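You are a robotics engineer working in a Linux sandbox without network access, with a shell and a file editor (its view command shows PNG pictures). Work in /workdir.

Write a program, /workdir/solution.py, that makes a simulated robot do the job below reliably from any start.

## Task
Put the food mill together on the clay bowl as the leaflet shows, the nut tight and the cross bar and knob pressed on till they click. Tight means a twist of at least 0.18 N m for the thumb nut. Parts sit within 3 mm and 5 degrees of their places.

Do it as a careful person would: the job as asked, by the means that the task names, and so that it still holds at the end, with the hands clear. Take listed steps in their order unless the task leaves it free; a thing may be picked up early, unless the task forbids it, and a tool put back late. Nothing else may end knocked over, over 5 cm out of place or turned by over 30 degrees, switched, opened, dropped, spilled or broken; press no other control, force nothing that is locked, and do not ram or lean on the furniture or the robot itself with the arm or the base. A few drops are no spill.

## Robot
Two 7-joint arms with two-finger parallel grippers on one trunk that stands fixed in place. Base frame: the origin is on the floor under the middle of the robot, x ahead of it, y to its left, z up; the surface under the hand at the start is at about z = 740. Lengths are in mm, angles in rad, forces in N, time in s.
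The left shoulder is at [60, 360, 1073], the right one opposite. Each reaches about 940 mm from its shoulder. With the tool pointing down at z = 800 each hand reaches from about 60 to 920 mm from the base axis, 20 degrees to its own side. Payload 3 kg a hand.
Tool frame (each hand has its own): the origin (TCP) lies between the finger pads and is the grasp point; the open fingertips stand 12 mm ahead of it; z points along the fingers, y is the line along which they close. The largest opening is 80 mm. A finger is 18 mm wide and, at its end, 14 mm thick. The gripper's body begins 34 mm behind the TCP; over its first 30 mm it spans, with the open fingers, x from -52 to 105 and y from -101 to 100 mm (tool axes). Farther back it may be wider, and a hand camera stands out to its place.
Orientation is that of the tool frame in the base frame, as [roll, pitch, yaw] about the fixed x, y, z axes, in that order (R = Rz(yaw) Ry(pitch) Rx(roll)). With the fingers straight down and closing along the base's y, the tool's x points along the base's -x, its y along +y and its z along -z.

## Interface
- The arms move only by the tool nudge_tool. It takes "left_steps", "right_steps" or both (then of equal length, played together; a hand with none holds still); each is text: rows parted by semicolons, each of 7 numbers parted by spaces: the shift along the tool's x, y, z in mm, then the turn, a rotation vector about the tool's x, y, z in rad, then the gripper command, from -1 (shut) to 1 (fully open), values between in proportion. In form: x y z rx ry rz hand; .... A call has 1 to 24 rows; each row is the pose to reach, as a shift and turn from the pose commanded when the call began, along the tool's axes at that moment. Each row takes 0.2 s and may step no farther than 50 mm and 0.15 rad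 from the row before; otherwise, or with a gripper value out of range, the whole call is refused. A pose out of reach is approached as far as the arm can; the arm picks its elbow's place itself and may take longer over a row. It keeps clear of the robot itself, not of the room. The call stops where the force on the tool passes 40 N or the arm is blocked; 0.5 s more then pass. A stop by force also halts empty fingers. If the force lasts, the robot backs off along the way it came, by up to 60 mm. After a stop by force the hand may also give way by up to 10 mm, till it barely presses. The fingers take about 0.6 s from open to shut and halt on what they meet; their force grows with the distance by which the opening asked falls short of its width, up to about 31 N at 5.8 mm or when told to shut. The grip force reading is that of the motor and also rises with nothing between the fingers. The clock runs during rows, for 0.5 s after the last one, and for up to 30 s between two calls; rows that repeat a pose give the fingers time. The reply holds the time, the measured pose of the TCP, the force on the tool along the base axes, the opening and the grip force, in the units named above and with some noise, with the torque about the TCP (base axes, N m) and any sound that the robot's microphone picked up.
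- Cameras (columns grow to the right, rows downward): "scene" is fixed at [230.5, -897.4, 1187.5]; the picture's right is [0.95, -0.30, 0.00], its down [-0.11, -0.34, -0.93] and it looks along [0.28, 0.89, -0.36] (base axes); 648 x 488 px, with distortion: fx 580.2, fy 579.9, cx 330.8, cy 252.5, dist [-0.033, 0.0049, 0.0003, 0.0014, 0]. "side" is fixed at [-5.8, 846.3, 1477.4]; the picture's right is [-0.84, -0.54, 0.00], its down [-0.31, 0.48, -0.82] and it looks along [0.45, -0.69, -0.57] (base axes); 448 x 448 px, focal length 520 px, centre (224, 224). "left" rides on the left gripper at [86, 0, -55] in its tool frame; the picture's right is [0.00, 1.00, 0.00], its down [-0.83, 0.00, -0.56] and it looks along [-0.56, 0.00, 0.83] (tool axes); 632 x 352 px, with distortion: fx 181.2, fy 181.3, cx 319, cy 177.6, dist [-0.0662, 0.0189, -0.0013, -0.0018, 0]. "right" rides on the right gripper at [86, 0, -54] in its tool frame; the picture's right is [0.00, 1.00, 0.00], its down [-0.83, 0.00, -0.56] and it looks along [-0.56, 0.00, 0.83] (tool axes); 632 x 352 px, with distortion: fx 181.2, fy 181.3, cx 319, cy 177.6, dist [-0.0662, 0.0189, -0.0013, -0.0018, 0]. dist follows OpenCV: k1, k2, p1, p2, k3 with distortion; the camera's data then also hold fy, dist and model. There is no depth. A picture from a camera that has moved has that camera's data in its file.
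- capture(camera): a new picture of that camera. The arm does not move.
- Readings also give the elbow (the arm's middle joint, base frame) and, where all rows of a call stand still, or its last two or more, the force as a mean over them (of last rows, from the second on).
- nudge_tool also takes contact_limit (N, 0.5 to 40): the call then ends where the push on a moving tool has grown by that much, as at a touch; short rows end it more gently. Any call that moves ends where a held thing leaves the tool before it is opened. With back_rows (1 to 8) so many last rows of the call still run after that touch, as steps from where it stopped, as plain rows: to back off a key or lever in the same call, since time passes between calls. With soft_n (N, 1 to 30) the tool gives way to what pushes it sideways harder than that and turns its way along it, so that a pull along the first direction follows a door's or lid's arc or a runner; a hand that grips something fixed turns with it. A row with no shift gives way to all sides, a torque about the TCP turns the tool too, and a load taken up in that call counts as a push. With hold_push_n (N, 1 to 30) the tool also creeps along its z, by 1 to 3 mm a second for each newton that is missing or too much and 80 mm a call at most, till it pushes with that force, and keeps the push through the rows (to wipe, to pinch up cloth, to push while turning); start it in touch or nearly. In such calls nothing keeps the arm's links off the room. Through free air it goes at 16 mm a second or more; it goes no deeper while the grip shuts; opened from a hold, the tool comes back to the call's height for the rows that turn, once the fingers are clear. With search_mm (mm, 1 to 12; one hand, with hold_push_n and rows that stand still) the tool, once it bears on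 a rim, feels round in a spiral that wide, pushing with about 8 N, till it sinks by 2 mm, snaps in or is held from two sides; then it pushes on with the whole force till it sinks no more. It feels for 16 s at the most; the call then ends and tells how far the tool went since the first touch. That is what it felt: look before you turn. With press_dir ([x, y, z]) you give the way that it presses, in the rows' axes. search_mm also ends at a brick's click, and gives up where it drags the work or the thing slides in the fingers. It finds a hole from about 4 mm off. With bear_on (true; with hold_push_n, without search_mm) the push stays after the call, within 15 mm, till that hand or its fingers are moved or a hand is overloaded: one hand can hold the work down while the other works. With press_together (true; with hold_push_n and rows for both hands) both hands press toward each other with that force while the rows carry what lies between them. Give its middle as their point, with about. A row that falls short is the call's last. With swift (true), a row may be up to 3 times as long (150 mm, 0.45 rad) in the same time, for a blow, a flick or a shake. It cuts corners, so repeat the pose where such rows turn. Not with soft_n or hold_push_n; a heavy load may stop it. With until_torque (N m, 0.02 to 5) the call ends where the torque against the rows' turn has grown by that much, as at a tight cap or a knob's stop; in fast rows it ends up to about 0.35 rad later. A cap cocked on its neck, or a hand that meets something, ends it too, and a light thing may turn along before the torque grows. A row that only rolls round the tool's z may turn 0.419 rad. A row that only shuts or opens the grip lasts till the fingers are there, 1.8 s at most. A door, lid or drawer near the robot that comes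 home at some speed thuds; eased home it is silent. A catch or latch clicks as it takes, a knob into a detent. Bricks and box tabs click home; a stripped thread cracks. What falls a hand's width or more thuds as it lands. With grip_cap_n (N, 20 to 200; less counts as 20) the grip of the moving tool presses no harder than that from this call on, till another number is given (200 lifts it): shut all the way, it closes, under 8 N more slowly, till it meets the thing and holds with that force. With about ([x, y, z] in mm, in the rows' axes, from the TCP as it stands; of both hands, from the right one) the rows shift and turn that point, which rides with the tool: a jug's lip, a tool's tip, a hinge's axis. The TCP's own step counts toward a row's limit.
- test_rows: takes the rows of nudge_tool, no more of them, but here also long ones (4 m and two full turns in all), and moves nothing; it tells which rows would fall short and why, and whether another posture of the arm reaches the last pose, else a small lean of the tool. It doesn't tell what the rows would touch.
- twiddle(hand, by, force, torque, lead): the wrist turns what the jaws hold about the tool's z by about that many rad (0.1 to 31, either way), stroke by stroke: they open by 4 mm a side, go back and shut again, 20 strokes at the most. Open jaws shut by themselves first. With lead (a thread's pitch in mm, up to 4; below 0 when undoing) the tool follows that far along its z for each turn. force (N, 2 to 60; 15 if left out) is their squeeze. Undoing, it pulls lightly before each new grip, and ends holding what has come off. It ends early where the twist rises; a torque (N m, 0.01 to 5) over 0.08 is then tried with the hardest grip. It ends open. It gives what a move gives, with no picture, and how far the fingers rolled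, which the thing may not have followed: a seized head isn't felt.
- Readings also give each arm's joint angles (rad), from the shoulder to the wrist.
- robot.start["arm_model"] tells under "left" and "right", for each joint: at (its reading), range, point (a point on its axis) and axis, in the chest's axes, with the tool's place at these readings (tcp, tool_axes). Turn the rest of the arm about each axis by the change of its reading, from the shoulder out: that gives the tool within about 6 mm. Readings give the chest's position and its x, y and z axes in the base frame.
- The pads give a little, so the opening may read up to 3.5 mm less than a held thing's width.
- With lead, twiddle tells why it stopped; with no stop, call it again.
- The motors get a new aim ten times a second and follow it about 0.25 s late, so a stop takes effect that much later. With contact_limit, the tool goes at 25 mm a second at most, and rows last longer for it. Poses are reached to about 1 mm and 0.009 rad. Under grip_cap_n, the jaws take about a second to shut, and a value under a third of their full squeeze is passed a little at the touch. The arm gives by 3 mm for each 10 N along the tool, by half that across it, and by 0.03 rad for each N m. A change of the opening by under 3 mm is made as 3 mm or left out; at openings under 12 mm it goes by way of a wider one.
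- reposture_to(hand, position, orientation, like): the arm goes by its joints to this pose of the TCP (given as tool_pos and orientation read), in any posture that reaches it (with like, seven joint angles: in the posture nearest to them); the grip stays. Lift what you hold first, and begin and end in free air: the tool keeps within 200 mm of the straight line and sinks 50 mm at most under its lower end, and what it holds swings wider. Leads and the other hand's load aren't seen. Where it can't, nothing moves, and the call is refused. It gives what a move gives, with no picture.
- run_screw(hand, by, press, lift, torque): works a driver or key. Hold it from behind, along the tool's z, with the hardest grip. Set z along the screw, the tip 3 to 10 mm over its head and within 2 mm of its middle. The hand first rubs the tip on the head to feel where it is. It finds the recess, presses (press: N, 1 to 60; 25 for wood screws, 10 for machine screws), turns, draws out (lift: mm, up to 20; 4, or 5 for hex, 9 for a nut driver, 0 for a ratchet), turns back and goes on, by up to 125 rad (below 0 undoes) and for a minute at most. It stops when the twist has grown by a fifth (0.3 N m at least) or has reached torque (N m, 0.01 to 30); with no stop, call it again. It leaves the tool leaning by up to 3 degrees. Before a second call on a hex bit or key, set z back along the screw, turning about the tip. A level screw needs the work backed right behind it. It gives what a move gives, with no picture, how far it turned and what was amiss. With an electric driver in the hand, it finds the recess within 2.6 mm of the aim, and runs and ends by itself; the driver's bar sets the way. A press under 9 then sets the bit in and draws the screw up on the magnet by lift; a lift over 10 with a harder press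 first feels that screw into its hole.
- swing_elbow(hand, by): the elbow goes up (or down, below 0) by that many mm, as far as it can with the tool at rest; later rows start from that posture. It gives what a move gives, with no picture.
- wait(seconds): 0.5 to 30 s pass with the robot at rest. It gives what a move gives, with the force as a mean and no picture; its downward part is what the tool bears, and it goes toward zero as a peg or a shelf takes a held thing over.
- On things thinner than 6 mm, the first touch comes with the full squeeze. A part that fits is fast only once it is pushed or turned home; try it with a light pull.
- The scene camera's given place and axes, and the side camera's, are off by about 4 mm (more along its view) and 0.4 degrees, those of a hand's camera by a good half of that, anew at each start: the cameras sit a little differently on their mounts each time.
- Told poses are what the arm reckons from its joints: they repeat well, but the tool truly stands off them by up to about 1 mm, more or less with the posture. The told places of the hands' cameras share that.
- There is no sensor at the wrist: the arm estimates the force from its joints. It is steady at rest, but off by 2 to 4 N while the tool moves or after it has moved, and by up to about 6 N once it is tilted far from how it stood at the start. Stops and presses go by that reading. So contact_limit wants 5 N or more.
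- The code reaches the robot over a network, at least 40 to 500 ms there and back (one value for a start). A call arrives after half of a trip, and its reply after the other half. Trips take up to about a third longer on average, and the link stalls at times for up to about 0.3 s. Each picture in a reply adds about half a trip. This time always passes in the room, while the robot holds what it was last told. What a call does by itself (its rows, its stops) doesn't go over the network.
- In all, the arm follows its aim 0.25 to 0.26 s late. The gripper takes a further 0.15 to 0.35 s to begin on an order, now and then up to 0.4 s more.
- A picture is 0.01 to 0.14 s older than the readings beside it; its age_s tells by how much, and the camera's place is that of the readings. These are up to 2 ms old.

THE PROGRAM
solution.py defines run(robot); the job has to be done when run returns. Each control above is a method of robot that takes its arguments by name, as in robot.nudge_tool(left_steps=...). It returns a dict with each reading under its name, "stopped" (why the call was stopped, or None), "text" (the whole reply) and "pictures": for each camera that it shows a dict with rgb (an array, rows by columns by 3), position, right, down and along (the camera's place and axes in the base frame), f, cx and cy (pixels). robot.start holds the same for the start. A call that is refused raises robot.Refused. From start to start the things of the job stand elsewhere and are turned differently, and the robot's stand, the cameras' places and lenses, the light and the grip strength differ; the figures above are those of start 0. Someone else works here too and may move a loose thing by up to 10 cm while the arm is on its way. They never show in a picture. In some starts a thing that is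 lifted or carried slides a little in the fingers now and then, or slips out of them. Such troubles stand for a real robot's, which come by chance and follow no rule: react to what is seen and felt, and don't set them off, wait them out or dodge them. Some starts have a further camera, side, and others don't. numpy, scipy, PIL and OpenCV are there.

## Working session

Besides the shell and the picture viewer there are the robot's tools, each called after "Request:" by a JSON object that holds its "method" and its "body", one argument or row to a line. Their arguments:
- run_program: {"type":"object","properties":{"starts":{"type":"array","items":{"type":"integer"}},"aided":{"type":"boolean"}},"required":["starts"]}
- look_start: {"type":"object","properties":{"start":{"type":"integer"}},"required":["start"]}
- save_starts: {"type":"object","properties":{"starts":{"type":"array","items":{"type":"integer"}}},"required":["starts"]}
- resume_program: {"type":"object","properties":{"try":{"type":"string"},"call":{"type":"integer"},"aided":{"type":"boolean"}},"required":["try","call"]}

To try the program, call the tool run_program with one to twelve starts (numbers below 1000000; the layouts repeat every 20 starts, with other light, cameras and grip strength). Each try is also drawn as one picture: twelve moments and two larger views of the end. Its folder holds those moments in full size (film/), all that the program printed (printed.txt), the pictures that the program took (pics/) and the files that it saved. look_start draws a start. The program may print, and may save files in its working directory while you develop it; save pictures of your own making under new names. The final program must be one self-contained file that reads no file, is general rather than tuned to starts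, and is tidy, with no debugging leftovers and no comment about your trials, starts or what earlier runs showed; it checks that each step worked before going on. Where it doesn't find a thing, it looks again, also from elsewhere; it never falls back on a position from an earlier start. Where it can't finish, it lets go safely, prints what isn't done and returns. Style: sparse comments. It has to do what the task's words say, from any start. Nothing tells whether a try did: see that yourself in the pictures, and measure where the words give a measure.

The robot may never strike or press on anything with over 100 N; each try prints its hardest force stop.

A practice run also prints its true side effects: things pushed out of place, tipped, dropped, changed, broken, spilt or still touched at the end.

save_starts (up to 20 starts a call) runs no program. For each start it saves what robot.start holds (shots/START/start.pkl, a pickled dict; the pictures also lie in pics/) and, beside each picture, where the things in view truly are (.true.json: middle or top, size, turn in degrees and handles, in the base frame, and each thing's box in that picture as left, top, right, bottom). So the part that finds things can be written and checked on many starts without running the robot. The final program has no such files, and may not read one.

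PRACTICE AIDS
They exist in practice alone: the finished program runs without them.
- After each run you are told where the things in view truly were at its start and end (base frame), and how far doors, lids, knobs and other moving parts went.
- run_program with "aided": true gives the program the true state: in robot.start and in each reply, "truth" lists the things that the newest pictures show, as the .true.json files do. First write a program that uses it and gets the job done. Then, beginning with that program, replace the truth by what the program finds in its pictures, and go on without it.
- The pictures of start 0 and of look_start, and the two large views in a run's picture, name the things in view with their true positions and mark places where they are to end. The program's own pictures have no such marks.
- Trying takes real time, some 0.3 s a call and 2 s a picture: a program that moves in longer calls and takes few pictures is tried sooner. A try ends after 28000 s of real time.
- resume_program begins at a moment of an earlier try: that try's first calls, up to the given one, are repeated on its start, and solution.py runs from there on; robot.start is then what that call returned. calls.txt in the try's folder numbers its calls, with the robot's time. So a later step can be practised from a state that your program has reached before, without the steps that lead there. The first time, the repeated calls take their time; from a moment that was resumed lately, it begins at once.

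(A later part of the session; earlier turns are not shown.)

```bash
cd /workdir && cat src/f_plan.py src/g_scene.py
```

```text
# ---------------------------------------------------------------- grips and clearance

LEANS = (0, 0.2, -0.2, 0.45, -0.45, 0.65, -0.65)


class Grip:
    """The hand's pose in a thing's frame. A relay grip only serves to bring the thing from one posture on the table
    to another.

    Where the hand has no room, it lets go by drop above the seat, or with the thing aslant on the table.
    """

    def __init__(self, pose, width, bother, relay=None, drop=0.0, aslant=0.0, play=13):
        self.pose, self.width, self.bother, self.drop, self.aslant = pose, width, bother, drop, aslant
        self.final, (self.takes, self.leaves) = relay is None, relay or (STANDING, STANDING)
        self.opening = max(width, 11) + play


class Part:
    """A thing's grips, and its seat in its base's frame.

    It may first touch at lead above the seat, has gone in at leeway, and is tried at so many taps round its aim.
    """

    def __init__(self, kind, grips, base, seat, lead, leeway, taps=16, clicks=False):
        self.kind, self.grips, self.base, self.seat = kind, grips, base, upright(seat)
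        self.lead, self.leeway, self.taps, self.clicks = lead, leeway, taps, clicks

    def release(self, grip, goal):
        """The part's pose at the moment when it is let go."""
        if not on_table(goal):
            return goal.raised(grip.drop)
        hand = goal.R @ grip.pose.R
        pose = goal.moved(spin=-grip.aslant * np.sign(hand[2, 0]) * hand[:, 1])
        return pose.raised(TABLE - self.kind.lowest(pose))


def on_table(pose):
    return pose.p[2] < TABLE + 45


def round_yaws():
    return np.linspace(0, 2 * math.pi, ROUND, endpoint=False)


def lean_bother(pitch):
    return 8 * pitch ** 2 + 2 * abs(pitch)


def stem_grips(width, z, drop=0.0, drop_per_lean=0.0):
    grips = []
    for yaw, pitch in itertools.product(round_yaws(), LEANS):
        fall = drop + drop_per_lean * abs(pitch)
        relay = None if fall < 40 else (STANDING, STANDING)
        grips.append(Grip(hand_pose((0, 0, z + 2 * abs(pitch)), yaw, pitch), width, lean_bother(pitch), relay, fall))
    return grips


def tipping_grips(kind, posture, width, aslant, places):
    """Slanting grips that turn a fallen thing into the next better posture."""
    return [Grip(backed(hand_pose((0, 0, z), heading(kind.rests[LYING].R[2]) + flip, pitch), back), width, 0,
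                 (posture, posture - 1), aslant=aslant) for flip in (0, math.pi) for z, back, pitch in places]


def lying_grips(kind, width, z):
    """Grips from above, across the thing or end to end, that get it out of a corner."""
    rest, length, grips = kind.rests[LYING], 2 * kind.middle[2], []
    holds = [(rest((0, 0, z)), 0, width)] + [(rest(kind.middle), math.pi / 2, length)] * (kind in (SPRING, KNOB))
    for (place, skew, span), flip, pitch, (lift, play) in itertools.product(holds, (0, math.pi), LEANS, ((0, 13), (4, 7))):
        hand = hand_pose((*place[:2], TABLE + 13.5 + lift + 6 * abs(pitch)), heading(rest.R[:, 2]) + skew + flip, pitch)
        grips.append(Grip(rest.inv @ hand, span, lean_bother(pitch) + skew + lift / 2, (LYING, LYING), play=play))
    return grips


def flat_grips(width, places):
    return [Grip(hand_pose((x, 0, z + 6 * abs(pitch)), yaw, pitch), width, bother + lean_bother(pitch))
            for x, z, bother in places for yaw in (0, math.pi) for pitch in LEANS]


def crank_grips():
    by_pin = [Grip(hand_pose((CRANK_PIN, 0, 22 + 2 * abs(pitch)), side * math.pi / 2 + skew, pitch), 8,
                   2 + 2 * abs(pitch) + abs(skew), (STANDING, STANDING))
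              for side in (-1, 1) for skew in (0, -0.3, 0.3) for pitch in LEANS]
    return by_pin + flat_grips(18, [(26, 13.5, 0), (36, 13.5, 0.2), (46, 13.5, 0.6), (30, 15.5, 1)])


def wall_grips():
    return [Grip(hand_pose(78.2 * level(a) + 57 * UP, a + side * math.pi / 2, 0, side * WALL_LEAN), 3.8, abs(math.cos(a)))
            for a in np.radians([*range(30, 151, 15), 210, 225, 240, 300, 315, 330]) for side in (-1, 1)]


def paddle_grips():
    return (stem_grips(12, 64) + lying_grips(PADDLE, 12, 70)
            + tipping_grips(PADDLE, LYING, 12, 0.45, [(70, 4, -1.45), (70, 4, 1.3)]))


def spring_grips():
    return (stem_grips(19.4, 22, 20, 30) + lying_grips(SPRING, 19.4, 18)
            + tipping_grips(SPRING, LYING, 19.4, 0.2, [(20, 6, -1.1), (24, 6, -1.2), (24, 8, 0.8)]))


def nut_grips():
    return (stem_grips(25.4, 14) + lying_grips(NUT, 25.4, 9.5)
            + tipping_grips(NUT, LYING, 25.4, 0.3, [(14, 4, -1.1), (14, 5, 0.8)])
            + tipping_grips(NUT, INVERTED, 25.4, 0.3, [(-1, 0, 2.67), (-2, 0, -2.37)]))


def knob_grips():
    return (stem_grips(31, 28) + lying_grips(KNOB, 31, 28)
            + tipping_grips(KNOB, LYING, 31, 0, [(28, 3, -0.95), (28, 3, 0.6)])
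            + tipping_grips(KNOB, INVERTED, 23.5, 0.5, [(5, 0, 2.6), (5, 0, -2.35)]))


PARTS = {part.kind: part for part in (
    Part(HOPPER, wall_grips(), BOWL, (0, 0, 51), 16, 8, taps=1),
    Part(SIEVE, stem_grips(12, 17.5, 18, 120), HOPPER, (0, 0, 3), 24, 22, taps=1),
    Part(PADDLE, paddle_grips(), SIEVE, (0, 0, 3), 20, 6),
    Part(SPRING, spring_grips(), PADDLE, (0, 0, 28), 66, 24, taps=7),
    Part(BAR, flat_grips(24, [(0, 8.5, 0), (0, 13, 1), (22, 13, 3), (-22, 13, 3)]), HOPPER, (0, 0, 70), 30, 7.5,
         clicks=True),
    Part(CRANK, crank_grips(), PADDLE, (0, 0, 74), 20, 3.5),
    Part(NUT, nut_grips(), PADDLE, (0, 0, 88), 6, 2.2),
    Part(KNOB, knob_grips(), CRANK, (CRANK_PIN, 0, 8), 20, 9, clicks=True))}
MILL_BY_BAR = Part(BAR, flat_grips(24, [(-55, 13.5, 0), (55, 13.5, 0)]), HOPPER, (0, 0, 70), 0, 0)


def box_gap(points, low, high):
    return math.sqrt((np.maximum(np.maximum(low - points, points - high), 0) ** 2).sum(1).min(initial=1e6))


def clearance(arm, tool, opening, cloud):
    """How far the fingertips, and the rest of the hand and the forearm, stay from the cloud and the table."""
    half = opening / 2
    boxes = np.array([((-9.5, half, -6), (9.5, half + 14, 10)), ((-10.5, half + 7, -34), (10.5, half + 27, -9)),
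                      ((-26, 0, -100), (26, 102, -34)), ((-52, 0, -85), (-26, 25, -42)),
                      ((26, 0, -105), (80, 8, -66)), ((-50, 0, -250), (70, 90, -102))])
    elbow, wrist, _ = arm.skeleton(tool)
    balls = [(tool((93, 0, -66)), 20)] + [(wrist + way * unit(elbow - wrist), 66) for way in (0, 90, 180)]
    points = tool.inv(cloud)
    points = points[(np.abs(points[:, :2]) < 150).all(1) & (points[:, 2] < 60)]
    points[:, 1] = np.abs(points[:, 1])
    up = tool.R[2] * (1, -np.sign(tool.R[2, 1]), 1)
    gaps = [min(box_gap(points, *span), tool.p[2] + (span * up).min(0).sum() - TABLE) for span in boxes]
    for centre, radius in balls:
        near = cloud[cloud[:, 2] > centre[2] - radius - 50]
        gaps.append(min(box_gap(near, centre, centre), centre[2] - TABLE) - radius)
    return min(gaps[:2]), min(gaps[2:])


def strain(arm, tool, opening, cloud):
    """How awkward the pose is: infinite where it is out of reach or too close to anything."""
    ease = min(arm.skeleton(pose)[2] for pose in (tool, tool.raised(70)))
    if ease < 0 or tool.R[2, 2] > -0.3:
        return math.inf
    tips, body = np.min([clearance(arm, pose, opening, cloud) for pose in (tool, backed(tool, 45))], 0)
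    if tips < 1 or body < 4:
        return math.inf
    return 25 / (ease + 8) + 2 / min(tips, 5) + 15 / min(body, 40) + (1 + tool.R[2, 2])


def holding_poses(shaft, towards):
    """The hand that forks the crank's pin, and the one that turns the nut, for the paddle at shaft."""
    fork = hand_pose(shaft + 72 * level(towards) + 99 * UP, towards + math.pi, 1.05)
    return fork, hand_pose(shaft + 101.5 * UP, towards)


# ---------------------------------------------------------------- the scene

THINGS = (BOWL, HOPPER, BOARD, LEAFLET, BAR, SIEVE, PADDLE, KNOB, NUT, CRANK, SPRING)
SURE = 0.52


def twins(kind, pose):
    """Poses that look the same as this one, as far as its grips don't cover them."""
    if kind.posture(pose) == INVERTED:
        return [pose @ upright((0, 0, 0), yaw) for yaw in round_yaws()]
    reverse = pose @ Pose(2 * kind.middle * UP, turn([math.pi, 0, 0]))
    return [pose, reverse] if kind is SPRING and kind.posture(pose) == LYING else [pose]


def alike(kind, pose, reference):
    """Of the poses that look the same as this one, the nearest to the reference."""
    pose = max(twins(kind, pose), key=lambda twin: twin.R[:, 2] @ reference.R[:, 2])
    twist = (pose.inv @ reference).yaw
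    return pose @ upright((0, 0, 0), twist - (kind.turns < ROUND) * wrap(twist, 2 * math.pi / kind.turns))


def measure_hold(kind, held, views):
    """The thing's pose in the tool's frame, and its support. Where it has slid, it has done so downward."""
    down = views[-1].tool.R.T @ -UP
    plumb = Pose(R=turn([0, -math.atan2(down[0], down[2]), 0]))
    views, held = [view.from_tool(plumb) for view in views], plumb @ held
    spin, roll = 0.05 if kind is PADDLE else 0.02, 0.01 if kind in (BAR, CRANK) else 0.05
    snug = fit(kind.shape, held, views, (0.5, 0.4, 0.5, 0.01, 0.02, spin), reaches=(4, 3, 2, 2, 1.5))
    size = np.linalg.norm(held(kind.bulk), axis=1).max()
    slack = (2 if kind is HOPPER else 0.15, 0.5, 4, roll, 0.1, spin)
    starts = [Pose((0, 0, z), turn([a * min(2 * roll, 10 / size), b * min(0.2, 12 / size), 0])) @ held
              for z in (0, 4, 8, 12) for a in (0, -1, 1) for b in (0, -1, 1)]
    rough = sorted((fit(kind.shape, start, views[-1:], slack, reaches=(8, 6, 4, 3, 2)) for start in starts), key=first)
    slid = max((fit(kind.shape, pose, views, slack, reaches=(3, 2, 1.5)) for _, pose in rough[-6:]), key=first)
    note("hold", kind, held, snug, slid)  # dev
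    support, pose = slid if slid[0] > snug[0] + 0.04 else snug
    return support, plumb.inv @ pose


class Scene:
    """Where the things were last seen, which of them belong to the mill by now, and which are fast on it."""

    def __init__(self):
        self.poses, self.mill, self.fast, self.table, self.hopper_yaw = {}, [], set(), None, 0.0

    def cloud(self, near=None, without=(), poses=None):
        poses = {**self.poses, **(poses or {})}
        points = np.vstack([np.zeros((0, 3))] + [pose(k.bulk) for k, pose in poses.items() if k not in without])
        return points if near is None else points[np.linalg.norm(points[:, :2] - near[:2], axis=1) < 420]

    def loose_top(self, carried):
        """The top of the tallest thing that someone may have moved meanwhile."""
        return self.cloud(without=(LEAFLET, carried, *self.mill))[:, 2].max(initial=TABLE + 20)

    def others(self, kind):
        return [(other.shape, self.poses[other]) for other in self.mill if other is not kind]

    def over_bowl(self, pose):
        return BOWL in self.poses and norm((pose.p - self.poses[BOWL].p)[:2]) < 100 and pose.p[2] > TABLE + 45

    def seats(self, part):
        """The poses in which the part is in its place."""
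        kind = part.kind
        if part.base not in (BOWL, *self.mill):
            return []
        place = (self.poses[part.base] @ part.seat).p
        yaw = self.hopper_yaw if kind is HOPPER else self.poses[HOPPER].yaw
        if kind is BAR:
            place[:2] = (place[:2] + self.poses[PADDLE].p[:2]) / 2
        if kind is CRANK:
            yaw += wrap(self.poses[PADDLE].yaw - yaw, math.pi / 2)
        return [upright(place, yaw + 2 * math.pi * k / kind.turns) for k in range(kind.turns)]

    def seat_like(self, part, pose):
        return min(self.seats(part), key=lambda seat: seat.apart(pose)[1])

    def search(self, kind, chart, known):
        allowed = chart.cover(self.table, 4)
        for other in known:
            similar = other.colour == kind.colour or (kind is SPRING and other is not BOARD)
            if other is not kind and other not in self.mill[1:] and (similar or other in (BOWL, HOPPER, LEAFLET)):
                allowed &= ~chart.cover(self.poses[other](other.bulk * (0.8 if other is BOWL else 1)), 4)
        rating, pose = find(kind, chart, allowed, self.poses.get(BOARD), self.poses.get(kind))
        note("search", kind, rating, pose)  # dev
        if rating < SURE:
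            return None
        hover = kind.hover(pose)
        return pose.raised(np.clip(hover, -1, 1.5) - hover) if hover < 4 else pose

    def survey(self, views):
        if self.mill:
            with contextlib.suppress(Trouble):
                self.spot_mill(nearest_views(views, self.poses[HOPPER].p))
        chart = Chart(views, (150, -700), (1150, 800))
        if self.table is None:
            self.table = chart.places(np.argwhere(chart.table_top()))
        known = list(self.mill)
        for kind in THINGS:
            pose = None if kind in self.mill else self.search(kind, chart, known)
            if pose is not None:
                self.poses[kind] = pose
                known.append(kind)
        self.poses = {kind: self.poses[kind] for kind in known}

    def spot(self, kind, views):
        """Looks for a loose thing round its last place. The newest view has to show it, too."""
        middle = self.poses[kind](kind.middle)[:2]
        pose = self.search(kind, Chart(views, middle - 160, middle + 160), self.poses)
        if pose is None:
            return False
        if kind is SPRING:
            pose = fit(kind.shape, pose, views, (3, 3, 0.1, 0.003, 0.003, 0.1))[1]
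        self.poses[kind] = pose
        return judge(kind, pose, views[-1:], np.zeros(6), reaches=(2,))[0] > 0.7 * SURE

    def spot_mill(self, views):
        """Measures the hopper on the bowl, and takes the parts in it along."""
        last, slack, others = self.poses[HOPPER], (5, 5, 1, 0.004, 0.004, 0.1), self.others(HOPPER)
        fits = [fit(HOPPER.shape, last, views, slack, others)]
        if fits[0][0] < 0.33:
            chart = Chart(views, last.p[:2] - 160, last.p[:2] + 160)
            guesses = chart.search(HOPPER, upright(last.p * UP), np.ones(chart.size, bool))
            fits += [fit(HOPPER.shape, guess, views, slack, others) for _, guess in guesses]
        support, pose = max(fits, key=first)
        note("mill", HOPPER, support, pose)  # dev
        if support < 0.25:
            raise Trouble("the mill is not where it was")
        shift = upright(pose.p, pose.yaw) @ last.inv
        for kind in self.mill:
            if kind is not BOWL or norm(pose.p - last.p) > 15:
                self.poses[kind] = shift @ self.poses[kind]

    def refine(self, kind, views):
        """Measures a part of the mill that has some play."""
        slack = (0.7, 0.7, 0.3, 0.003, 0.003, 0.05)
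        support, pose = fit(kind.shape, self.poses[kind], views, slack, self.others(kind), (4, 3, 2, 2, 1.5))
        note("refine", kind, support, pose)  # dev
        if support > 0.25:
            self.poses[kind] = pose

    def off_centre(self, views):
        """The way from the hopper's middle to the bowl's."""
        hopper = self.poses[HOPPER]
        guesses = [pose.at_height(hopper.p[2] - PARTS[HOPPER].seat.p[2]) for pose in (self.poses[BOWL], upright(hopper.p))]
        support, pose = max((fit(BOWL.shape, guess, views, (5, 5, 0.3, 0.003, 0.003, 0.01), [(HOPPER.shape, hopper)])
                             for guess in guesses), key=first)
        note("bowl", BOWL, support, pose, pose.p - hopper.p)  # dev
        if support < 0.16:
            raise Trouble("the bowl does not show under the hopper")
        self.poses[BOWL] = pose
        return (pose.p - hopper.p) * (1, 1, 0)

    def inspect(self, part, views):
        """Tells whether the part shows in its place: True, False where it sits askew, None where it doesn't show."""
        kind = part.kind
        if kind is not HOPPER:
            self.spot_mill(views)
        seat = self.seat_like(part, self.poses[kind]).raised(-6 * (kind is NUT and kind in self.fast))
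        fits = [fit(kind.shape, seat.raised(lift), views, (2, 2, 2, 0.03, 0.03, 0.1), self.others(kind))
                for lift in ((0,) if kind is SPRING else (0, -6, 7, 14))]
        support, pose = max(fits, key=lambda found: found[0] - 0.004 * abs(found[1].p[2] - seat.p[2]))
        rating = support + np.mean([view.contrast(kind.colour, pose(kind.patch)) for view in views])
        note("inspect", kind, support, rating, seat, pose)  # dev
        if rating < 0.42:
            return None
        if kind is SPRING:
            pose = seat
        off = pose.p - seat.p
        sunk = -8 if kind is NUT else -4
        sits = norm(off[:2]) < (11 if kind is HOPPER else 4.5) and sunk < off[2] < 4 and pose.tilt < 0.07
        self.poses[kind] = upright((*pose.p[:2], seat.p[2]), pose.yaw) if sits else pose
        return sits
```

```bash
cd /workdir && sed -n 1,330p src/h_job.py
```

```text
# ---------------------------------------------------------------- the job

Option = collections.namedtuple("Option", "cost arm tool grip goal")
SURVEY = ((380, 110, 0), (680, 130, 0), (760, 430, 0), (600, 470, -1.2))
SECOND_SURVEY = ((450, 0, 0.6), (620, 20, -0.6), (700, 290, 0.6), (420, 330, -0.7))
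TAPS = [r * level(2 * math.pi * k / count) for r, count in ((0, 1), (1.2, 6), (0, 1), (2.3, 8)) for k in range(count)]
STROKE, SNUG, TIGHT = 0.73, 0.15, 0.28


class Job:
    def __init__(self, robot):
        readings = dict(robot.start)
        self.arms = [Arm(robot, name, readings) for name in ("left", "right")]
        self.scene = Scene()
        self.tried, self.regrips, self.strokes, self.centred = [], collections.Counter(), 0, False

    # ---- getting about

    def fits_through(self, arm, tool, cloud, margin):
        gaps = list(clearance(arm, tool, arm.gap, cloud))
        if arm.load:
            bulk, pose = arm.load.kind.bulk, tool @ arm.held
            gaps += [box_gap(pose.inv(cloud), bulk.min(0), bulk.max(0)), pose(bulk)[:, 2].min() - TABLE]
        return min(gaps) > margin

    def obstacles(self, arm, near=None):
        return self.scene.cloud(near, [arm.load.kind] if arm.load else [])

    def travel(self, arm, goal, pause=0):
        """Goes over whatever lies between, and carries no higher than it has to."""
        start, cloud, pace = arm.aim, self.obstacles(arm), 24.0 if arm.load else 40.0
        far = norm((goal.p - start.p)[:2]) > 110 or start.apart(goal)[1] > 0.5
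        floor = min(start.p[2], goal.p[2])
        if far and arm.load:
            hang = start.p[2] - (start @ arm.held)(arm.load.kind.bulk)[:, 2].min()
            floor = max(floor, self.scene.loose_top(arm.load.kind) + 12 + hang)
        elif far:
            floor = max(floor, TABLE + 125 if LEAFLET in self.scene.poses else 1075)
        path, needs = [start] + arm.swing(start, goal.at_height(start.p[2]), pace), []
        for pose in path:
            near = cloud[np.linalg.norm(cloud[:, :2] - pose.p[:2], axis=1) < 420]
            z = max(floor, near[:, 2].max(initial=0) + 120)
            while z > floor and self.fits_through(arm, pose.at_height(max(z - 12, floor)), near, 20 if far else 9):
                z = max(z - 12, floor)
            needs.append(min(z, 1120))
        needs[0], needs[-1] = max(needs[0], start.p[2] * (not far)), max(needs[-1], goal.p[2])
        heights = [min(max(needs[:k + 2]), max(needs[max(k - 1, 0):])) for k in range(len(path))]
        stations = [start] + [pose.at_height(z) for pose, z in zip(path, heights)] + [goal]
        arm.follow([pose for a, b in zip(stations, stations[1:]) if max(a.apart(b)) > 1e-3
                    for pose in straight(a, b, pace + 1)] + [goal] * pause or [goal])

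    def park(self, arm):
        if not arm.parked:
            self.travel(arm, arm.rest)

    def make_way(self, arm):
        for other in self.arms:
            if other is not arm:
                self.park(other)

    def look_from(self, arm, tool, offsets):
        """Views from beside and above the tool pose, each drawn in and raised as far as it takes."""
        self.make_way(arm)
        views, cloud = [], self.obstacles(arm, tool.p)
        for aside, above in offsets:
            pose = tool.moved(aside * unit(tool.R[:, 1] * (1, 1, 0)) + above * UP)
            for _ in range(20):
                if arm.skeleton(pose)[2] < 0 and norm((pose.p - arm.shoulder)[:2]) > 500:
                    pose = pose.moved(8 * unit((arm.shoulder - pose.p) * (1, 1, 0)))
            while pose.p[2] < 1100 and not self.fits_through(arm, pose, cloud, 12):
                pose = pose.raised(10)
            with contextlib.suppress(OutOfReach):
                self.travel(arm, pose, pause=2)
            views.append(arm.look())
        return views

    def survey(self, stations=SURVEY):
        views = []
        for arm in self.arms:
            self.make_way(arm)
            arm.opening, shots = WIDE, []
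            for x, y, yaw in stations:
                with contextlib.suppress(OutOfReach):
                    self.travel(arm, hand_pose((x, y * arm.side, 1075), yaw * arm.side, -0.17), pause=2)
                shots.append(arm.shot())
            self.park(arm)
            shots.append(arm.shot())
            if arm.mount is MOUNT:
                arm.calibrate(shots)
            views += [arm.view(*shot) for shot in shots]
        self.scene.survey(views)

    def require(self, *kinds):
        for stations in (SURVEY, SECOND_SURVEY, None):
            missing = [kind.name for kind in kinds if kind not in self.scene.poses]
            if not missing:
                return
            if stations is None:
                raise Trouble(f"the {missing[0]} was not found")
            self.survey(stations)

    # ---- planning

    def takings(self, part, start, poses=None):
        """Ways to grip the part where it lies, the easiest first."""
        kind, options = part.kind, []
        cloud = self.scene.cloud(start.p, poses={**(poses or {}), kind: start})
        grips = [grip for grip in part.grips if grip.takes == kind.posture(start)]
        for arm, pose, grip in itertools.product(self.arms, twins(kind, start), grips):
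            tool = pose @ grip.pose
            cost = grip.bother + strain(arm, tool, grip.opening, cloud)
            if cost < math.inf:
                cost += 1.5 * sum(np.all(np.less(tool.apart(other), (30, 0.4))) for other in self.tried)
                options.append(Option(cost, arm, tool, grip, None))
        return sorted(options, key=first)

    def placings(self, part, takings, goals, poses=None):
        """Those of the takings that can bring the part to one of the goals, the easiest first."""
        if not goals:
            return takings
        takings = [taking for taking in takings if taking.grip.leaves == part.kind.posture(goals[0])
                   and (taking.grip.final or on_table(goals[0]))]
        cloud, costs, options = self.scene.cloud(goals[0].p, [part.kind], poses), {}, []

        def rated(arm, grip, goal):
            tool = (part.release(grip, goal) @ grip.pose).raised(3)
            key = (arm.name, grip.opening, *np.round([*tool.p, *30 * tool.R.ravel()]))
            if key not in costs:
                costs[key] = strain(arm, tool, grip.opening, cloud)
            return costs[key], goal

        for taking in takings:
            cost, goal = min((rated(taking.arm, taking.grip, goal) for goal in goals), key=first)
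            if cost < math.inf:
                options.append(taking._replace(cost=taking.cost + cost, goal=goal))
        return sorted(options, key=first)

    def free_places(self, kind, posture, near):
        """For a few spots of bare table, the poses in which the thing has room there. Handy spots come first."""
        scene, hull = self.scene, cv2.convexHull(np.float32(self.scene.table))
        cloud = np.vstack([scene.cloud(without=[kind])] + [seat(HOPPER.bulk) for seat in scene.seats(PARTS[HOPPER])])[::3]
        tree, rest = KDTree(cloud[:, :2]), kind.rests[posture]
        outline, rated, chosen = rest(kind.bulk[::3]), [], []
        for spot in itertools.product(range(300, 900, 35), range(-560, 561, 35)):
            room = (np.linalg.norm(cloud[:, :2] - spot, axis=1) - 0.7 * np.minimum(cloud[:, 2] - TABLE, 100)).min()
            reach = max(norm(arm.shoulder[:2] - spot) for arm in self.arms)
            if room > 25 and cv2.pointPolygonTest(hull, spot, True) > 70:
                rated.append((max(reach - 700, 0) - min(room, 110) + 0.1 * norm(near[:2] - spot), spot))
        for _, spot in sorted(rated):
            if len(chosen) < 6 and all(math.dist(spot, other) > 100 for other in chosen):
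                spins = [upright((*spot, 0), yaw) for yaw in round_yaws()]
                places = [spin @ rest for spin in spins if tree.query(spin(outline)[:, :2])[0].min() > 20]
                if places:
                    chosen.append(spot)
                    yield places

    def first_in_reach(self, part, options):
        for option in sorted(options, key=first)[:60:3]:
            _, arm, tool, grip, goal = option
            self.make_way(arm)
            end = tool if goal is None else part.release(grip, goal) @ grip.pose
            if arm.reaches(tool.raised(110), tool, tool.raised(110), end.raised(80), end):
                return option
        return None

    def relays(self, part, takings, posture):
        """Ways to put the part on the table in that posture, at places from which there is a way on."""
        kind, relays = part.kind, []
        for places in self.free_places(kind, posture, self.scene.poses[kind].p):
            for goals in [places] if kind.turns == ROUND and posture == STANDING else [[place] for place in places[::2]]:
                if there := self.placings(part, takings, goals)[:6]:
                    stood = [upright((*there[0].goal.p[:2], TABLE), yaw) for yaw in round_yaws()]
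                    onward = self.placings(part, self.takings(part, there[0].goal),
                                           self.scene.seats(part) if posture == STANDING else stood)
                    relays += [option._replace(cost=option.cost + best.cost) for option in there for best in onward[:1]]
            if len(relays) > 10:
                break
        note("relays", kind, posture, [(round(o[0], 1), o[1].name) for o in sorted(relays, key=first)[:2]])  # dev
        return relays

    def plan(self, part):
        """A way straight to the part's seat, else to a better place or posture on the table."""
        takings, seats = self.takings(part, self.scene.poses[part.kind]), self.scene.seats(part)
        direct = self.placings(part, takings, seats) if seats else []
        note("options", part.kind, len(takings), [(round(o[0], 1), o[1].name) for o in direct[:2]])  # dev
        choice = self.first_in_reach(part, [option for option in direct if option.cost < 8])
        for posture in sorted({taking.grip.leaves for taking in takings}):
            choice = choice or self.first_in_reach(part, direct + self.relays(part, takings, posture))
        if not choice:
            raise Trouble(f"there is no way to take the {part.kind.name}")
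        return choice

    def teams(self, shaft, towards, cloud):
        """The arms that could hold the crank and turn the nut, the easiest pair first."""
        fork, wrench = holding_poses(shaft, towards)
        teams = []
        for holder, turner in itertools.permutations(self.arms):
            cost = strain(holder, fork, 30, cloud) + strain(holder, backed(fork, 50), 30, cloud)
            cost += max(strain(turner, wrench.moved(spin=k * STROKE * UP), 36, cloud) for k in (-1, 1))
            cost += abs(wrap(heading(holder.shoulder - shaft) - towards)) ** 2
            cost += 4 * max(0, math.cos(heading(turner.shoulder - shaft) - towards))
            if cost < math.inf:
                teams.append((cost, holder, turner))
        return sorted(teams, key=first)

    def choose_hopper_yaw(self):
        """The crank has to point at an arm that can hold it, and the handle must not bar the way to the parts."""
        scene, rated = self.scene, []
        seat, takings = (scene.poses[BOWL] @ PARTS[HOPPER].seat).p, self.takings(PARTS[HOPPER], scene.poses[HOPPER])
        for yaw in round_yaws():
            mill = {HOPPER: upright(seat, yaw)}
            teams = self.teams(seat + 6 * UP, yaw, scene.cloud(seat, [k for k in PARTS if k is not HOPPER], mill))
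            if not teams:
                continue
            cost, bulk = teams[0][0], mill[HOPPER](HOPPER.bulk[::4])
            for kind in (k for k in PARTS if k is not HOPPER and k in scene.poses):
                points = scene.poses[kind](kind.bulk[::4])
                apart = np.linalg.norm(points[:, None, :2] - bulk[:, :2], axis=2).min()
                if apart < 130:
                    taking = self.takings(PARTS[kind], scene.poses[kind], mill)
                    cost += min(taking[0].cost if taking else 20, 20) - 1.5 + 30 * (apart < 8)
            placing = self.placings(PARTS[HOPPER], takings, list(mill.values()))
            rated.append((cost + min(placing[0].cost if placing else 8, 8), yaw, teams[0][1]))
        note("yaws", [(round(c, 1), round(math.degrees(y))) for c, y, _ in sorted(rated, key=first)[:4]])  # dev
        for _, yaw, holder in sorted(rated, key=first):
            fork = holding_poses(seat + 6 * UP, yaw)[0]
            if holder.reaches(backed(fork, 50).raised(60), backed(fork, 50), fork):
                return yaw
        raise Trouble("no arm could hold the crank")

    def barred_part(self):
        """A part that a hand can take now, but hardly when its turn comes and the mill stands in the way."""
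        scene = self.scene
        mill = {BOWL: upright(scene.poses[BOWL].p, scene.hopper_yaw)}
        for kind, part in PARTS.items():
            start = scene.poses.get(kind)
            if start:
                now, later = (min([99] + [o.cost for o in self.takings(part, start, poses)]) for poses in ({}, mill))
                if later > max(now + 2, 7):
                    return part
            mill[kind] = mill[part.base] @ part.seat
        return None

    # ---- taking and placing

    def approach(self, part):
        """Brings a hand over the part, and tells how to take it from where it lies now."""
        kind, scene = part.kind, self.scene
        for _ in range(5):
            self.require(BOWL, kind)
            option = self.plan(part)
            arm, expected = option.arm, scene.poses[kind]
            arm.opening = option.grip.opening
            self.tried.append(option.tool)
            if not any(scene.spot(kind, self.look_from(arm, option.tool, offsets))
                       for offsets in (((-35, 85), (35, 85), (0, 45)), ((40, 170), (-40, 150)))):
                del scene.poses[kind]
                continue
            seen = alike(kind, scene.poses[kind], expected)
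            tool = seen @ expected.inv @ option.tool
            shift, angle = seen.apart(expected)
            if shift < 15 and angle < 0.25 and strain(arm, tool, arm.opening, scene.cloud(tool.p)) < math.inf:
                return option._replace(tool=tool)
        raise Trouble(f"the {kind.name} is not where a hand can take it")

    def grasp(self, kind, arm, tool, grip, squeeze=200):
        arm.settle(backed(tool, 30))
        note("grasp", kind, tool)  # dev
        if arm.feel(tool, tool.R[:, 2], 3.5, 7) > 3:
            raise Trouble(f"something is in the way to the {kind.name}")
        arm.grip, arm.held = grip, Pose(arm.pose.inv(tool.p) * (1, 0, 1)) @ grip.pose.inv
        arm.jaws(SHUT, grip_cap_n=squeeze)
        if not max(grip.width - 4, 1.5) < arm.gap < grip.width + 3:
            raise Trouble(f"the fingers missed the {kind.name}")

    def check_load(self, arm, views):
        """Measures how the part sits in the fingers, and tells whether it sits well."""
        if arm.load.kind is SPRING:
            return True
        support, held = measure_hold(arm.load.kind, arm.held, views)
        if support > 0.33:
            arm.held = held
        return support > 0.33 and held.apart(arm.grip.pose.inv)[1] < 0.13

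    def let_go(self, arm, pose):
        self.scene.poses[arm.load.kind] = pose
        arm.jaws(arm.grip.opening)
        arm.move(backed(arm.aim, 45), 12)

    def set_down(self, arm, goal):
        pose = arm.load.release(arm.grip, goal)
        self.check_load(arm, self.look_from(arm, pose @ arm.held.inv, ((0, 35),)))
        tool = pose @ arm.held.inv
        arm.move(tool.raised(16), 10)
        arm.feel(tool.raised(-4), -UP, 1.8, 6)
        self.let_go(arm, goal)

    def line_up(self, arm, goal):
        """Measures the held part and its seat, and brings the one over the other."""
        part, kind, scene = arm.load, arm.load.kind, self.scene
        top = scene.cloud(without=set(THINGS) - {BOWL, *scene.mill})[:, 2].max()
        hover, side = max(part.lead, top - goal.p[2]) + 18, np.sign(arm.held.p[1])
        asides = (0, 65 * side, 130 * side) if kind is HOPPER else (-32, 32, 0)
        views = self.look_from(arm, goal @ arm.held.inv, [(aside, hover + 8 * (aside != 0)) for aside in asides])
        if not self.check_load(arm, views) and self.regrips[kind] < 2:
            self.regrips[kind] += 1
            raise Trouble(f"the {kind.name} has shifted in the fingers")
        views = [view.without((view.tool @ arm.held)(kind.bulk)) for view in views]
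        if kind is not HOPPER:
            scene.spot_mill(views)
        elif not scene.spot(BOWL, views):
            raise Trouble("the bowl is not where it was")
        if PADDLE in scene.mill:
            scene.refine(CRANK if kind is KNOB else PADDLE, views)
        seat = scene.seat_like(part, goal)
        tool = seat @ arm.held.inv
        note("seat", kind, seat, tool)  # dev
        self.travel(arm, tool.raised(hover))
        arm.settle(tool.raised(max(part.lead, arm.grip.drop) + 4), 12)
        return seat

    def lower(self, arm, seat):
        """Lowers the part, tapping round where it is blocked. Tells whether it has gone in."""
        part, tool = arm.load, seat @ arm.held.inv
        end = arm.grip.drop or -1.5
        for count, tap in enumerate(TAPS[:part.taps]):
            aim = tool.moved(tap)
            if count:
```

```bash
cd /workdir && sed -n 330,620p src/h_job.py; cat tmp/fall.py; cat dev/hooks.py
```

```text
            if count:
                arm.follow([arm.aim.raised(3), aim.at_height(arm.aim.p[2] + 3)])
            short = end + arm.feel(aim.raised(end), -UP, 1.8, 9 if part.clicks else 6)
            note("down", part.kind, tap, short)  # dev
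            if short < max(part.leeway, end + 4):
                return True
        arm.move(arm.aim.at_height(tool.p[2] + part.lead + 18), 5)
        return False

    def centre_paddle(self, arm, seat):
        """The sieve has play in the hopper, and the cross bar only fits a shaft that stands in the middle."""
        seat = Pose((*self.scene.poses[HOPPER].p[:2], seat.p[2]), seat.R)
        tool = seat @ arm.held.inv
        arm.follow([arm.aim.raised(3), tool.at_height(arm.aim.p[2] + 4)])
        arm.feel(tool.raised(-1.5), -UP, 1.8, 6)
        return seat

    def press_home(self, arm):
        limits = [14, 18, 22, 26, 30]
        while "snap" not in arm.heard and "click" not in arm.heard:
            if not limits:
                raise Trouble(f"the {arm.load.kind.name} did not click")
            limit = limits.pop(0)
            arm.feel(arm.aim.raised(-6 - 0.35 * limit), -UP, 1.2, limit)
            note("press", limit, arm.heard, arm.pose)  # dev
        self.scene.fast.add(arm.load.kind)

    def insert(self, arm, goal):
        part, arm.heard = arm.load, ""
        for _ in range(2):
            seat = self.line_up(arm, goal)
            if self.lower(arm, seat):
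                break
        else:
            raise Trouble(f"the {part.kind.name} does not go on")
        if part.kind is PADDLE:
            seat = self.centre_paddle(arm, seat)
        if part.clicks:
            self.press_home(arm)
        self.let_go(arm, seat)

    def bring(self, part):
        """Takes the part to its seat, or to a better place on the table."""
        _, arm, tool, grip, goal = self.approach(part)
        self.grasp(part.kind, arm, tool, grip)
        arm.load = part
        arm.move(arm.aim.raised(25), 6)
        if on_table(goal):
            self.set_down(arm, goal)
        else:
            self.insert(arm, goal)

    def nearest_arm(self, point):
        return min(self.arms, key=lambda arm: (arm.parked, norm(arm.shoulder - point)))

    def confirm(self, part):
        """Looks whether the part sits in its place. If it doesn't, it counts as a loose thing again."""
        scene, kind = self.scene, part.kind
        middle = scene.poses[kind](kind.middle)
        arm = self.nearest_arm(middle)
        for offsets in (((35, 85), (-35, 85)), ((75, 75), (-75, 75), (0, 55))):
            sits = scene.inspect(part, self.look_from(arm, Pose(middle, arm.aim.R), offsets))
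            if sits:
                break
        scene.mill = [other for other in scene.mill if other is not kind]
        if kind in scene.fast or (sits and not part.clicks):
            scene.mill = [*(scene.mill or [BOWL]), kind]
        elif sits is None:
            del scene.poses[kind]
        return kind in scene.mill

    def mount(self, part):
        scene, kind = self.scene, part.kind
        for _ in range(7):
            if not (kind in scene.poses and scene.over_bowl(scene.poses[kind]) and self.confirm(part)):
                self.bring(part)
            elif kind is NUT and kind not in scene.fast:
                self.tighten()
            else:
                return
        raise Trouble(f"the {kind.name} does not stay in its place")

    # ---- the nut

    def fork_crank(self, shaft, towards):
        """One hand takes the crank's pin between its fingers and swings it over the bar. Tells both hands' roles."""
        fork, _ = holding_poses(shaft, self.scene.poses[CRANK].yaw)
        for _, holder, turner in self.teams(shaft, towards, self.scene.cloud(shaft)):
            self.make_way(holder)
            if holder.reaches(backed(fork, 50).raised(60), backed(fork, 50), fork):
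                break
        else:
            raise Trouble("no arm can hold the crank")
        holder.opening = 30
        self.travel(holder, backed(fork, 50))
        holder.settle(backed(fork, 30))
        if holder.feel(fork, fork.R[:, 2], 4, 8) > 4:
            raise Trouble("something is in the way to the crank's pin")
        holder.jaws(13)
        holder.move(holding_poses(shaft, towards)[0], 4)
        self.scene.poses[CRANK] = upright(self.scene.poses[CRANK].p, towards)
        return holder, turner

    def stroke(self, holder, turner, wrench, outward, snug):
        """Turns the nut on, and tells the greatest twist, which shows in the force of the pin on the holding hand.

        Till the nut is snug, a push toward the gripped pin keeps the crank square on the shaft.
        """
        def bearing():
            return holder.reading("force") @ np.cross(outward, UP) * CRANK_PIN / 1000

        pushing = not snug and self.strokes > 8
        if pushing != (holder.opening == SHUT):
            holder.jaws(SHUT if pushing else 13, grip_cap_n=20)
        turner.roll_to(wrench.raised(-min(0.2 * self.strokes, 1.5)).moved(spin=STROKE * UP))
        rest, twists, steps = bearing(), [], 8 if snug else 2
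        turner.jaws(SHUT, grip_cap_n=200 if snug else 20)
        if turner.gap < 20:
            self.strokes = 0
            raise Trouble("the nut is not on its stud")
        self.strokes += 1
        if pushing:
            turner.move(turner.aim.moved(4 * outward))
        for _ in range(steps):
            stopped = turner.roll(2 * STROKE / steps, until_torque=0.6)
            twists.append(bearing() - rest)
            if stopped or twists[-1] > (TIGHT if snug else SNUG):
                break
        if pushing:
            turner.move(turner.aim.moved(-4 * outward))
        turner.jaws(33)
        note("stroke", self.strokes, twists, holder.gap)  # dev
        return max(twists)

    def tighten(self):
        """The nut counts as tight once it has resisted three strokes running: the first bite may ease off again."""
        scene = self.scene
        shaft, towards = scene.poses[PADDLE].p, scene.poses[HOPPER].yaw + 0.03
        holder, turner = self.fork_crank(shaft, towards)
        wrench = holding_poses(shaft, towards)[1]
        turner.opening = 36
        self.travel(turner, wrench.raised(60))
        turner.settle(wrench.raised(25))
        if turner.feel(wrench, -UP, 4, 8) > 3:
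            raise Trouble("something is in the way to the nut")
        peaks = [0.0]
        while min(peaks[-3:]) < TIGHT:
            if len(peaks) > 50:
                raise Trouble("the nut does not get tight")
            peaks.append(self.stroke(holder, turner, wrench, level(towards), max(peaks[-2:]) > SNUG))
        scene.fast.add(NUT)
        self.clear_hands()

    # ---- the end

    def centre_mill(self):
        """The hopper has play on the bowl: slides it to the middle by the cross bar."""
        scene = self.scene
        for _ in range(5):
            option = self.first_in_reach(MILL_BY_BAR, self.takings(MILL_BY_BAR, scene.poses[BAR]))
            if option is None:
                raise Trouble("there is no way to take the mill")
            _, arm, tool, grip, _ = option
            arm.opening = grip.opening
            views = self.look_from(arm, Pose(scene.poses[BAR].p, tool.R), ((-110, 80), (110, 80), (0, 80)))
            scene.spot_mill(views)
            off = scene.off_centre(views)
            if norm(off) < 1.4:
                self.centred = True
                return
            tool = scene.poses[BAR] @ grip.pose
            self.travel(arm, backed(tool, 45))
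            self.grasp(BAR, arm, tool, grip, squeeze=20)
            arm.move(arm.aim.moved(off + 0.5 * unit(off)), 5)
            arm.jaws(grip.opening)
            arm.move(backed(arm.aim, 45), 12)
        raise Trouble("the mill does not stay in the middle of the bowl")

    # ---- when things go wrong

    def look_for_lost(self, arm):
        """Looks where the part has come down. Over the bowl it may have fallen into its place."""
        scene, part, pose = self.scene, arm.lost, arm.pose @ arm.held
        note("SLIP", part.kind, pose)  # dev
        arm.lost, arm.opening = None, arm.grip.opening
        if scene.over_bowl(pose) and scene.seats(part):
            scene.poses[part.kind] = scene.seat_like(part, pose)
            arm.move(arm.aim.raised(40), 12)
            return
        scene.poses[part.kind] = below = upright(pose.at_height(TABLE).p, pose.yaw)
        arm.move(arm.aim.raised(40), 12)
        above = hand_pose(below.p, heading(below.p - arm.shoulder), -0.17)
        if not scene.spot(part.kind, self.look_from(arm, above, ((-90, 190), (90, 190), (0, 150)))):
            del scene.poses[part.kind]

    def put_aside(self, arm):
        part, grip = arm.load, arm.grip
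        arm.move(arm.aim.raised(part.lead + 20), 8)
        for places in self.free_places(part.kind, grip.leaves, arm.aim.p):
            cloud = self.scene.cloud(places[0].p, [part.kind])
            cost, goal = min(((strain(arm, (part.release(grip, goal) @ grip.pose).raised(3), grip.opening, cloud), goal)
                              for goal in places), key=first)
            if cost < math.inf:
                self.set_down(arm, goal)
                return
        raise Trouble(f"there is no room to put the {part.kind.name} down")

    def clear_hands(self):
        """Puts down what the hands carry, and takes them away, the more upright one first."""
        for arm in sorted(self.arms, key=lambda arm: arm.aim.R[2, 2]):
            if arm.load:
                self.put_aside(arm)
            elif not arm.parked and arm.aim.p[2] < TABLE + 200:
                arm.jaws(max(arm.opening, min(arm.gap + 14, WIDE), 30))
                arm.move(backed(arm.aim, 50), 10)
            self.park(arm)

    def persist(self, step, *arguments):
        """Tries the step again after a trouble, unless the same one keeps coming up."""
        troubles = collections.Counter()
        while True:
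            try:
                if lost := [arm for arm in self.arms if arm.lost]:
                    self.look_for_lost(lost[0])
                elif troubles:
                    self.clear_hands()
                    if sum(troubles.values()) > 1:
                        self.survey()
                return step(*arguments)
            except Trouble as trouble:
                note("TROUBLE", str(trouble))  # dev
                troubles[str(trouble)] += 1
                if troubles[str(trouble)] > (6 if isinstance(trouble, Slip) else 3) or sum(troubles.values()) > 12:
                    raise
                print(f"Trying again: {trouble}.")

    def give_up(self):
        with contextlib.suppress(Trouble):
            self.clear_hands()
        for arm in self.arms:
            with contextlib.suppress(Trouble):
                if arm.load:
                    arm.feel(arm.aim.at_height(TABLE), -UP, 5, 7)
                    self.let_go(arm, arm.pose @ arm.held)
                self.park(arm)

    # ---- the whole

    def prepare(self):
        self.require(BOWL, HOPPER)
        for _ in range(3):
            self.scene.hopper_yaw = self.choose_hopper_yaw()
            if (part := self.barred_part()) is None:
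                return
            self.bring(part)

    def assemble(self):
        self.persist(self.prepare)
        for part in PARTS.values():
            self.persist(self.mount, part)
        self.persist(self.centre_mill)
        self.persist(self.clear_hands)

    def left_to_do(self):
        steps = [f"fit the {kind.name}" for kind in PARTS if kind not in self.scene.mill]
        steps += ["tighten the nut"] * (NUT not in self.scene.fast) + ["centre the mill"] * (not self.centred)
        return steps + [f"take the {arm.name} hand away" for arm in self.arms if not arm.parked]


def run(robot):
    job = Job(robot)
    try:
        job.assemble()
    except Trouble as trouble:
        job.give_up()
        print(f"Stopped because {trouble}. Not done: {', '.join(job.left_to_do()) or 'nothing'}.")
    else:
        print("The food mill stands assembled on the bowl.")
__name__='x'
exec(open('tmp/plan.py').read())
rng=np.random.default_rng(int(sys.argv[1]))
for it in range(int(sys.argv[2])):
    s=rng.integers(20); kind=[globals()[k] for k in sys.argv[3:]][it%len(sys.argv[3:])]
    job,sc=load(s); b=sc.poses[BOWL].p; sc.hopper_yaw=np.radians(270 if rng.random()<.6 else 100)
    for k,part in PARTS.items():
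        if k is kind: break
        sc.poses[k]=sc.seats(part)[0]; sc.mill=[*(sc.mill or [BOWL]),k]
    p0=sc.poses[kind].p; cloud=sc.cloud(without=[kind]); T=KDTree(cloud); B=sc.poses[BOARD]
    for _ in range(200):
        p=p0+unit(b-p0)*rng.uniform(0,200)+rng.normal(0,35,3); pose=upright((*p[:2],0),rng.uniform(0,6.3))@kind.rests[rng.integers(1,len(kind.rests))]
        q=np.abs(B.inv(pose(kind.middle))); on=q[0]<130 and q[1]<70
        if on: pose=pose.raised(7)
        pts=pose(kind.bulk); pts=pts[pts[:,2]>750] if on else pts
        if T.query(pts)[0].min()>3 and norm((pose.p-b)[:2])>115: break
    sc.poses[kind]=pose; out=f'{s} {P(pose)} {'ON' if on else ''} room {KDTree(cloud[cloud[:,2]>749-9*(not on)][:,:2]).query(pose(kind.bulk)[:,:2])[0].min():.0f} mill {norm((pose.p-b)[:2]):.0f}'
    try:
        for _ in range(4):
            t0=time.process_time(); o=job.plan(part); sc.poses[kind]=o.goal; out+=show(kind,o,t0)+f'{o.grip.takes}>{o.grip.leaves}'
            if not on_table(o.goal): break
    except Trouble as e: out+=f' FAIL {e} {time.process_time()-t0:.0f}s take{len(job.takings(part,sc.poses[kind]))}'
    print(out,flush=True)
import pickle,time
LOG=[]; OUT=open('log.txt','w'); JOB=[None]; TRUTH={}; NCALL=[0]
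NAMES={'clay bowl':'bowl','mill hopper':'hopper','sieve disc':'sieve','mill paddle':'paddle','mill spring':'spring','cross bar':'bar','crank arm':'crank','thumb nut':'nut','crank knob':'knob','instruction leaflet':'leaflet','wide drying board':'board'}
def fmt(x):
    if isinstance(x,Pose):
        z=x.R[:,2]*np.sign(x.R[2,2]); yaw=x.yaw if x.R[2,2]>0 else Pose(R=x.R@DOWN).yaw
        return '(%.1f %.1f %.1f y%.1f t%.1f,%.1f)'%(*x.p,math.degrees(yaw),math.degrees(z[0]),math.degrees(z[1]))
    if isinstance(x,Kind): return x.name
    if isinstance(x,(float,np.floating)): return '%.2f'%x
    if isinstance(x,(tuple,list,np.ndarray)): return '['+' '.join(fmt(v) for v in x)+']'
    return str(x)
def true_of(kind):
    t=TRUTH.get(kind.name)
    if not t: return ''
    c=np.array(t['centre'],float); y=math.radians(t['yaw']); m={'hopper':(0,-42.5),'crank':(33.7,0)}.get(kind.name,(0,0)); c[:2]-=turn(y*UP)[:2,:2]@m
    return ' TRUE(%.1f %.1f %.0f y%.0f t%s)'%(c[0],c[1],t['foot_top_z'][0],t['yaw'],t['tilt'])
def note(*a):
    t=JOB[0].arms[0].readings['time_s']; k=[x for x in a if isinstance(x,Kind)]
    print('%6.1f #%d'%(t,NCALL[0]),*map(fmt,a),true_of(k[0]) if k and a[0] not in('hold','options','relays') else '',file=OUT,flush=True)
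    LOG.append(dict(tag='note',n=NCALL[0],a=plain(a)))
def plain(x): return (x.p,x.R) if isinstance(x,Pose) else x.name if isinstance(x,(Kind,Arm)) else [plain(v) for v in x] if isinstance(x,(list,tuple)) else x
def log_call(arm,poses,options,reply):
    ex=[l[:200] for l in reply['text'].split('\n') if not l.startswith(('left_','right_','chest','time_s','left joints','right joints'))]
    w,a=arm.pose.apart(poses[-1])
    print('      . %6.1f #%d %s n%d %s err %.1f %.3f gap %.1f F%s %s %s'%(reply['time_s'],NCALL[0],arm.name[0],len(poses),fmt(arm.pose),w,a,arm.gap,reply[arm.name+'_force'],options or '',ex or ''),file=OUT,flush=True)
class Spy:
    def __init__(s,r): s._r=r; s.start=r.start; s.Refused=r.Refused
    def __getattr__(s,n):
        f=getattr(s._r,n)
        def g(**k):
            NCALL[0]+=1; r=f(**k)
            if n=='capture':
                for t in r.get('truth') or []: TRUTH[NAMES[t['name']]]=t
                a=[a for a in JOB[0].arms if a.name==k['camera']]
                if a: a=a[0]; LOG.append(dict(tag='pic',n=NCALL[0],cam=a.name,pic=r['pictures'][a.name],p=a.pose.p,R=a.pose.R,gap=a.gap,truth=r.get('truth'),load=a.load and a.load.kind.name,held=a.load and (a.held.p,a.held.R)))
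            return r
        return g
_Job,_run=Job,run
def Job(robot):
    JOB[0]=_Job(robot); return JOB[0]
def run(robot):
    t0=time.process_time()
    try: _run(Spy(robot))
    finally:
        pickle.dump(LOG+[dict(tag='cal',arms={a.name:(a.mount.p,a.bias,a.tint) for a in JOB[0].arms})],open('log.pkl','wb')); print('cpu %.0f'%(time.process_time()-t0))
```

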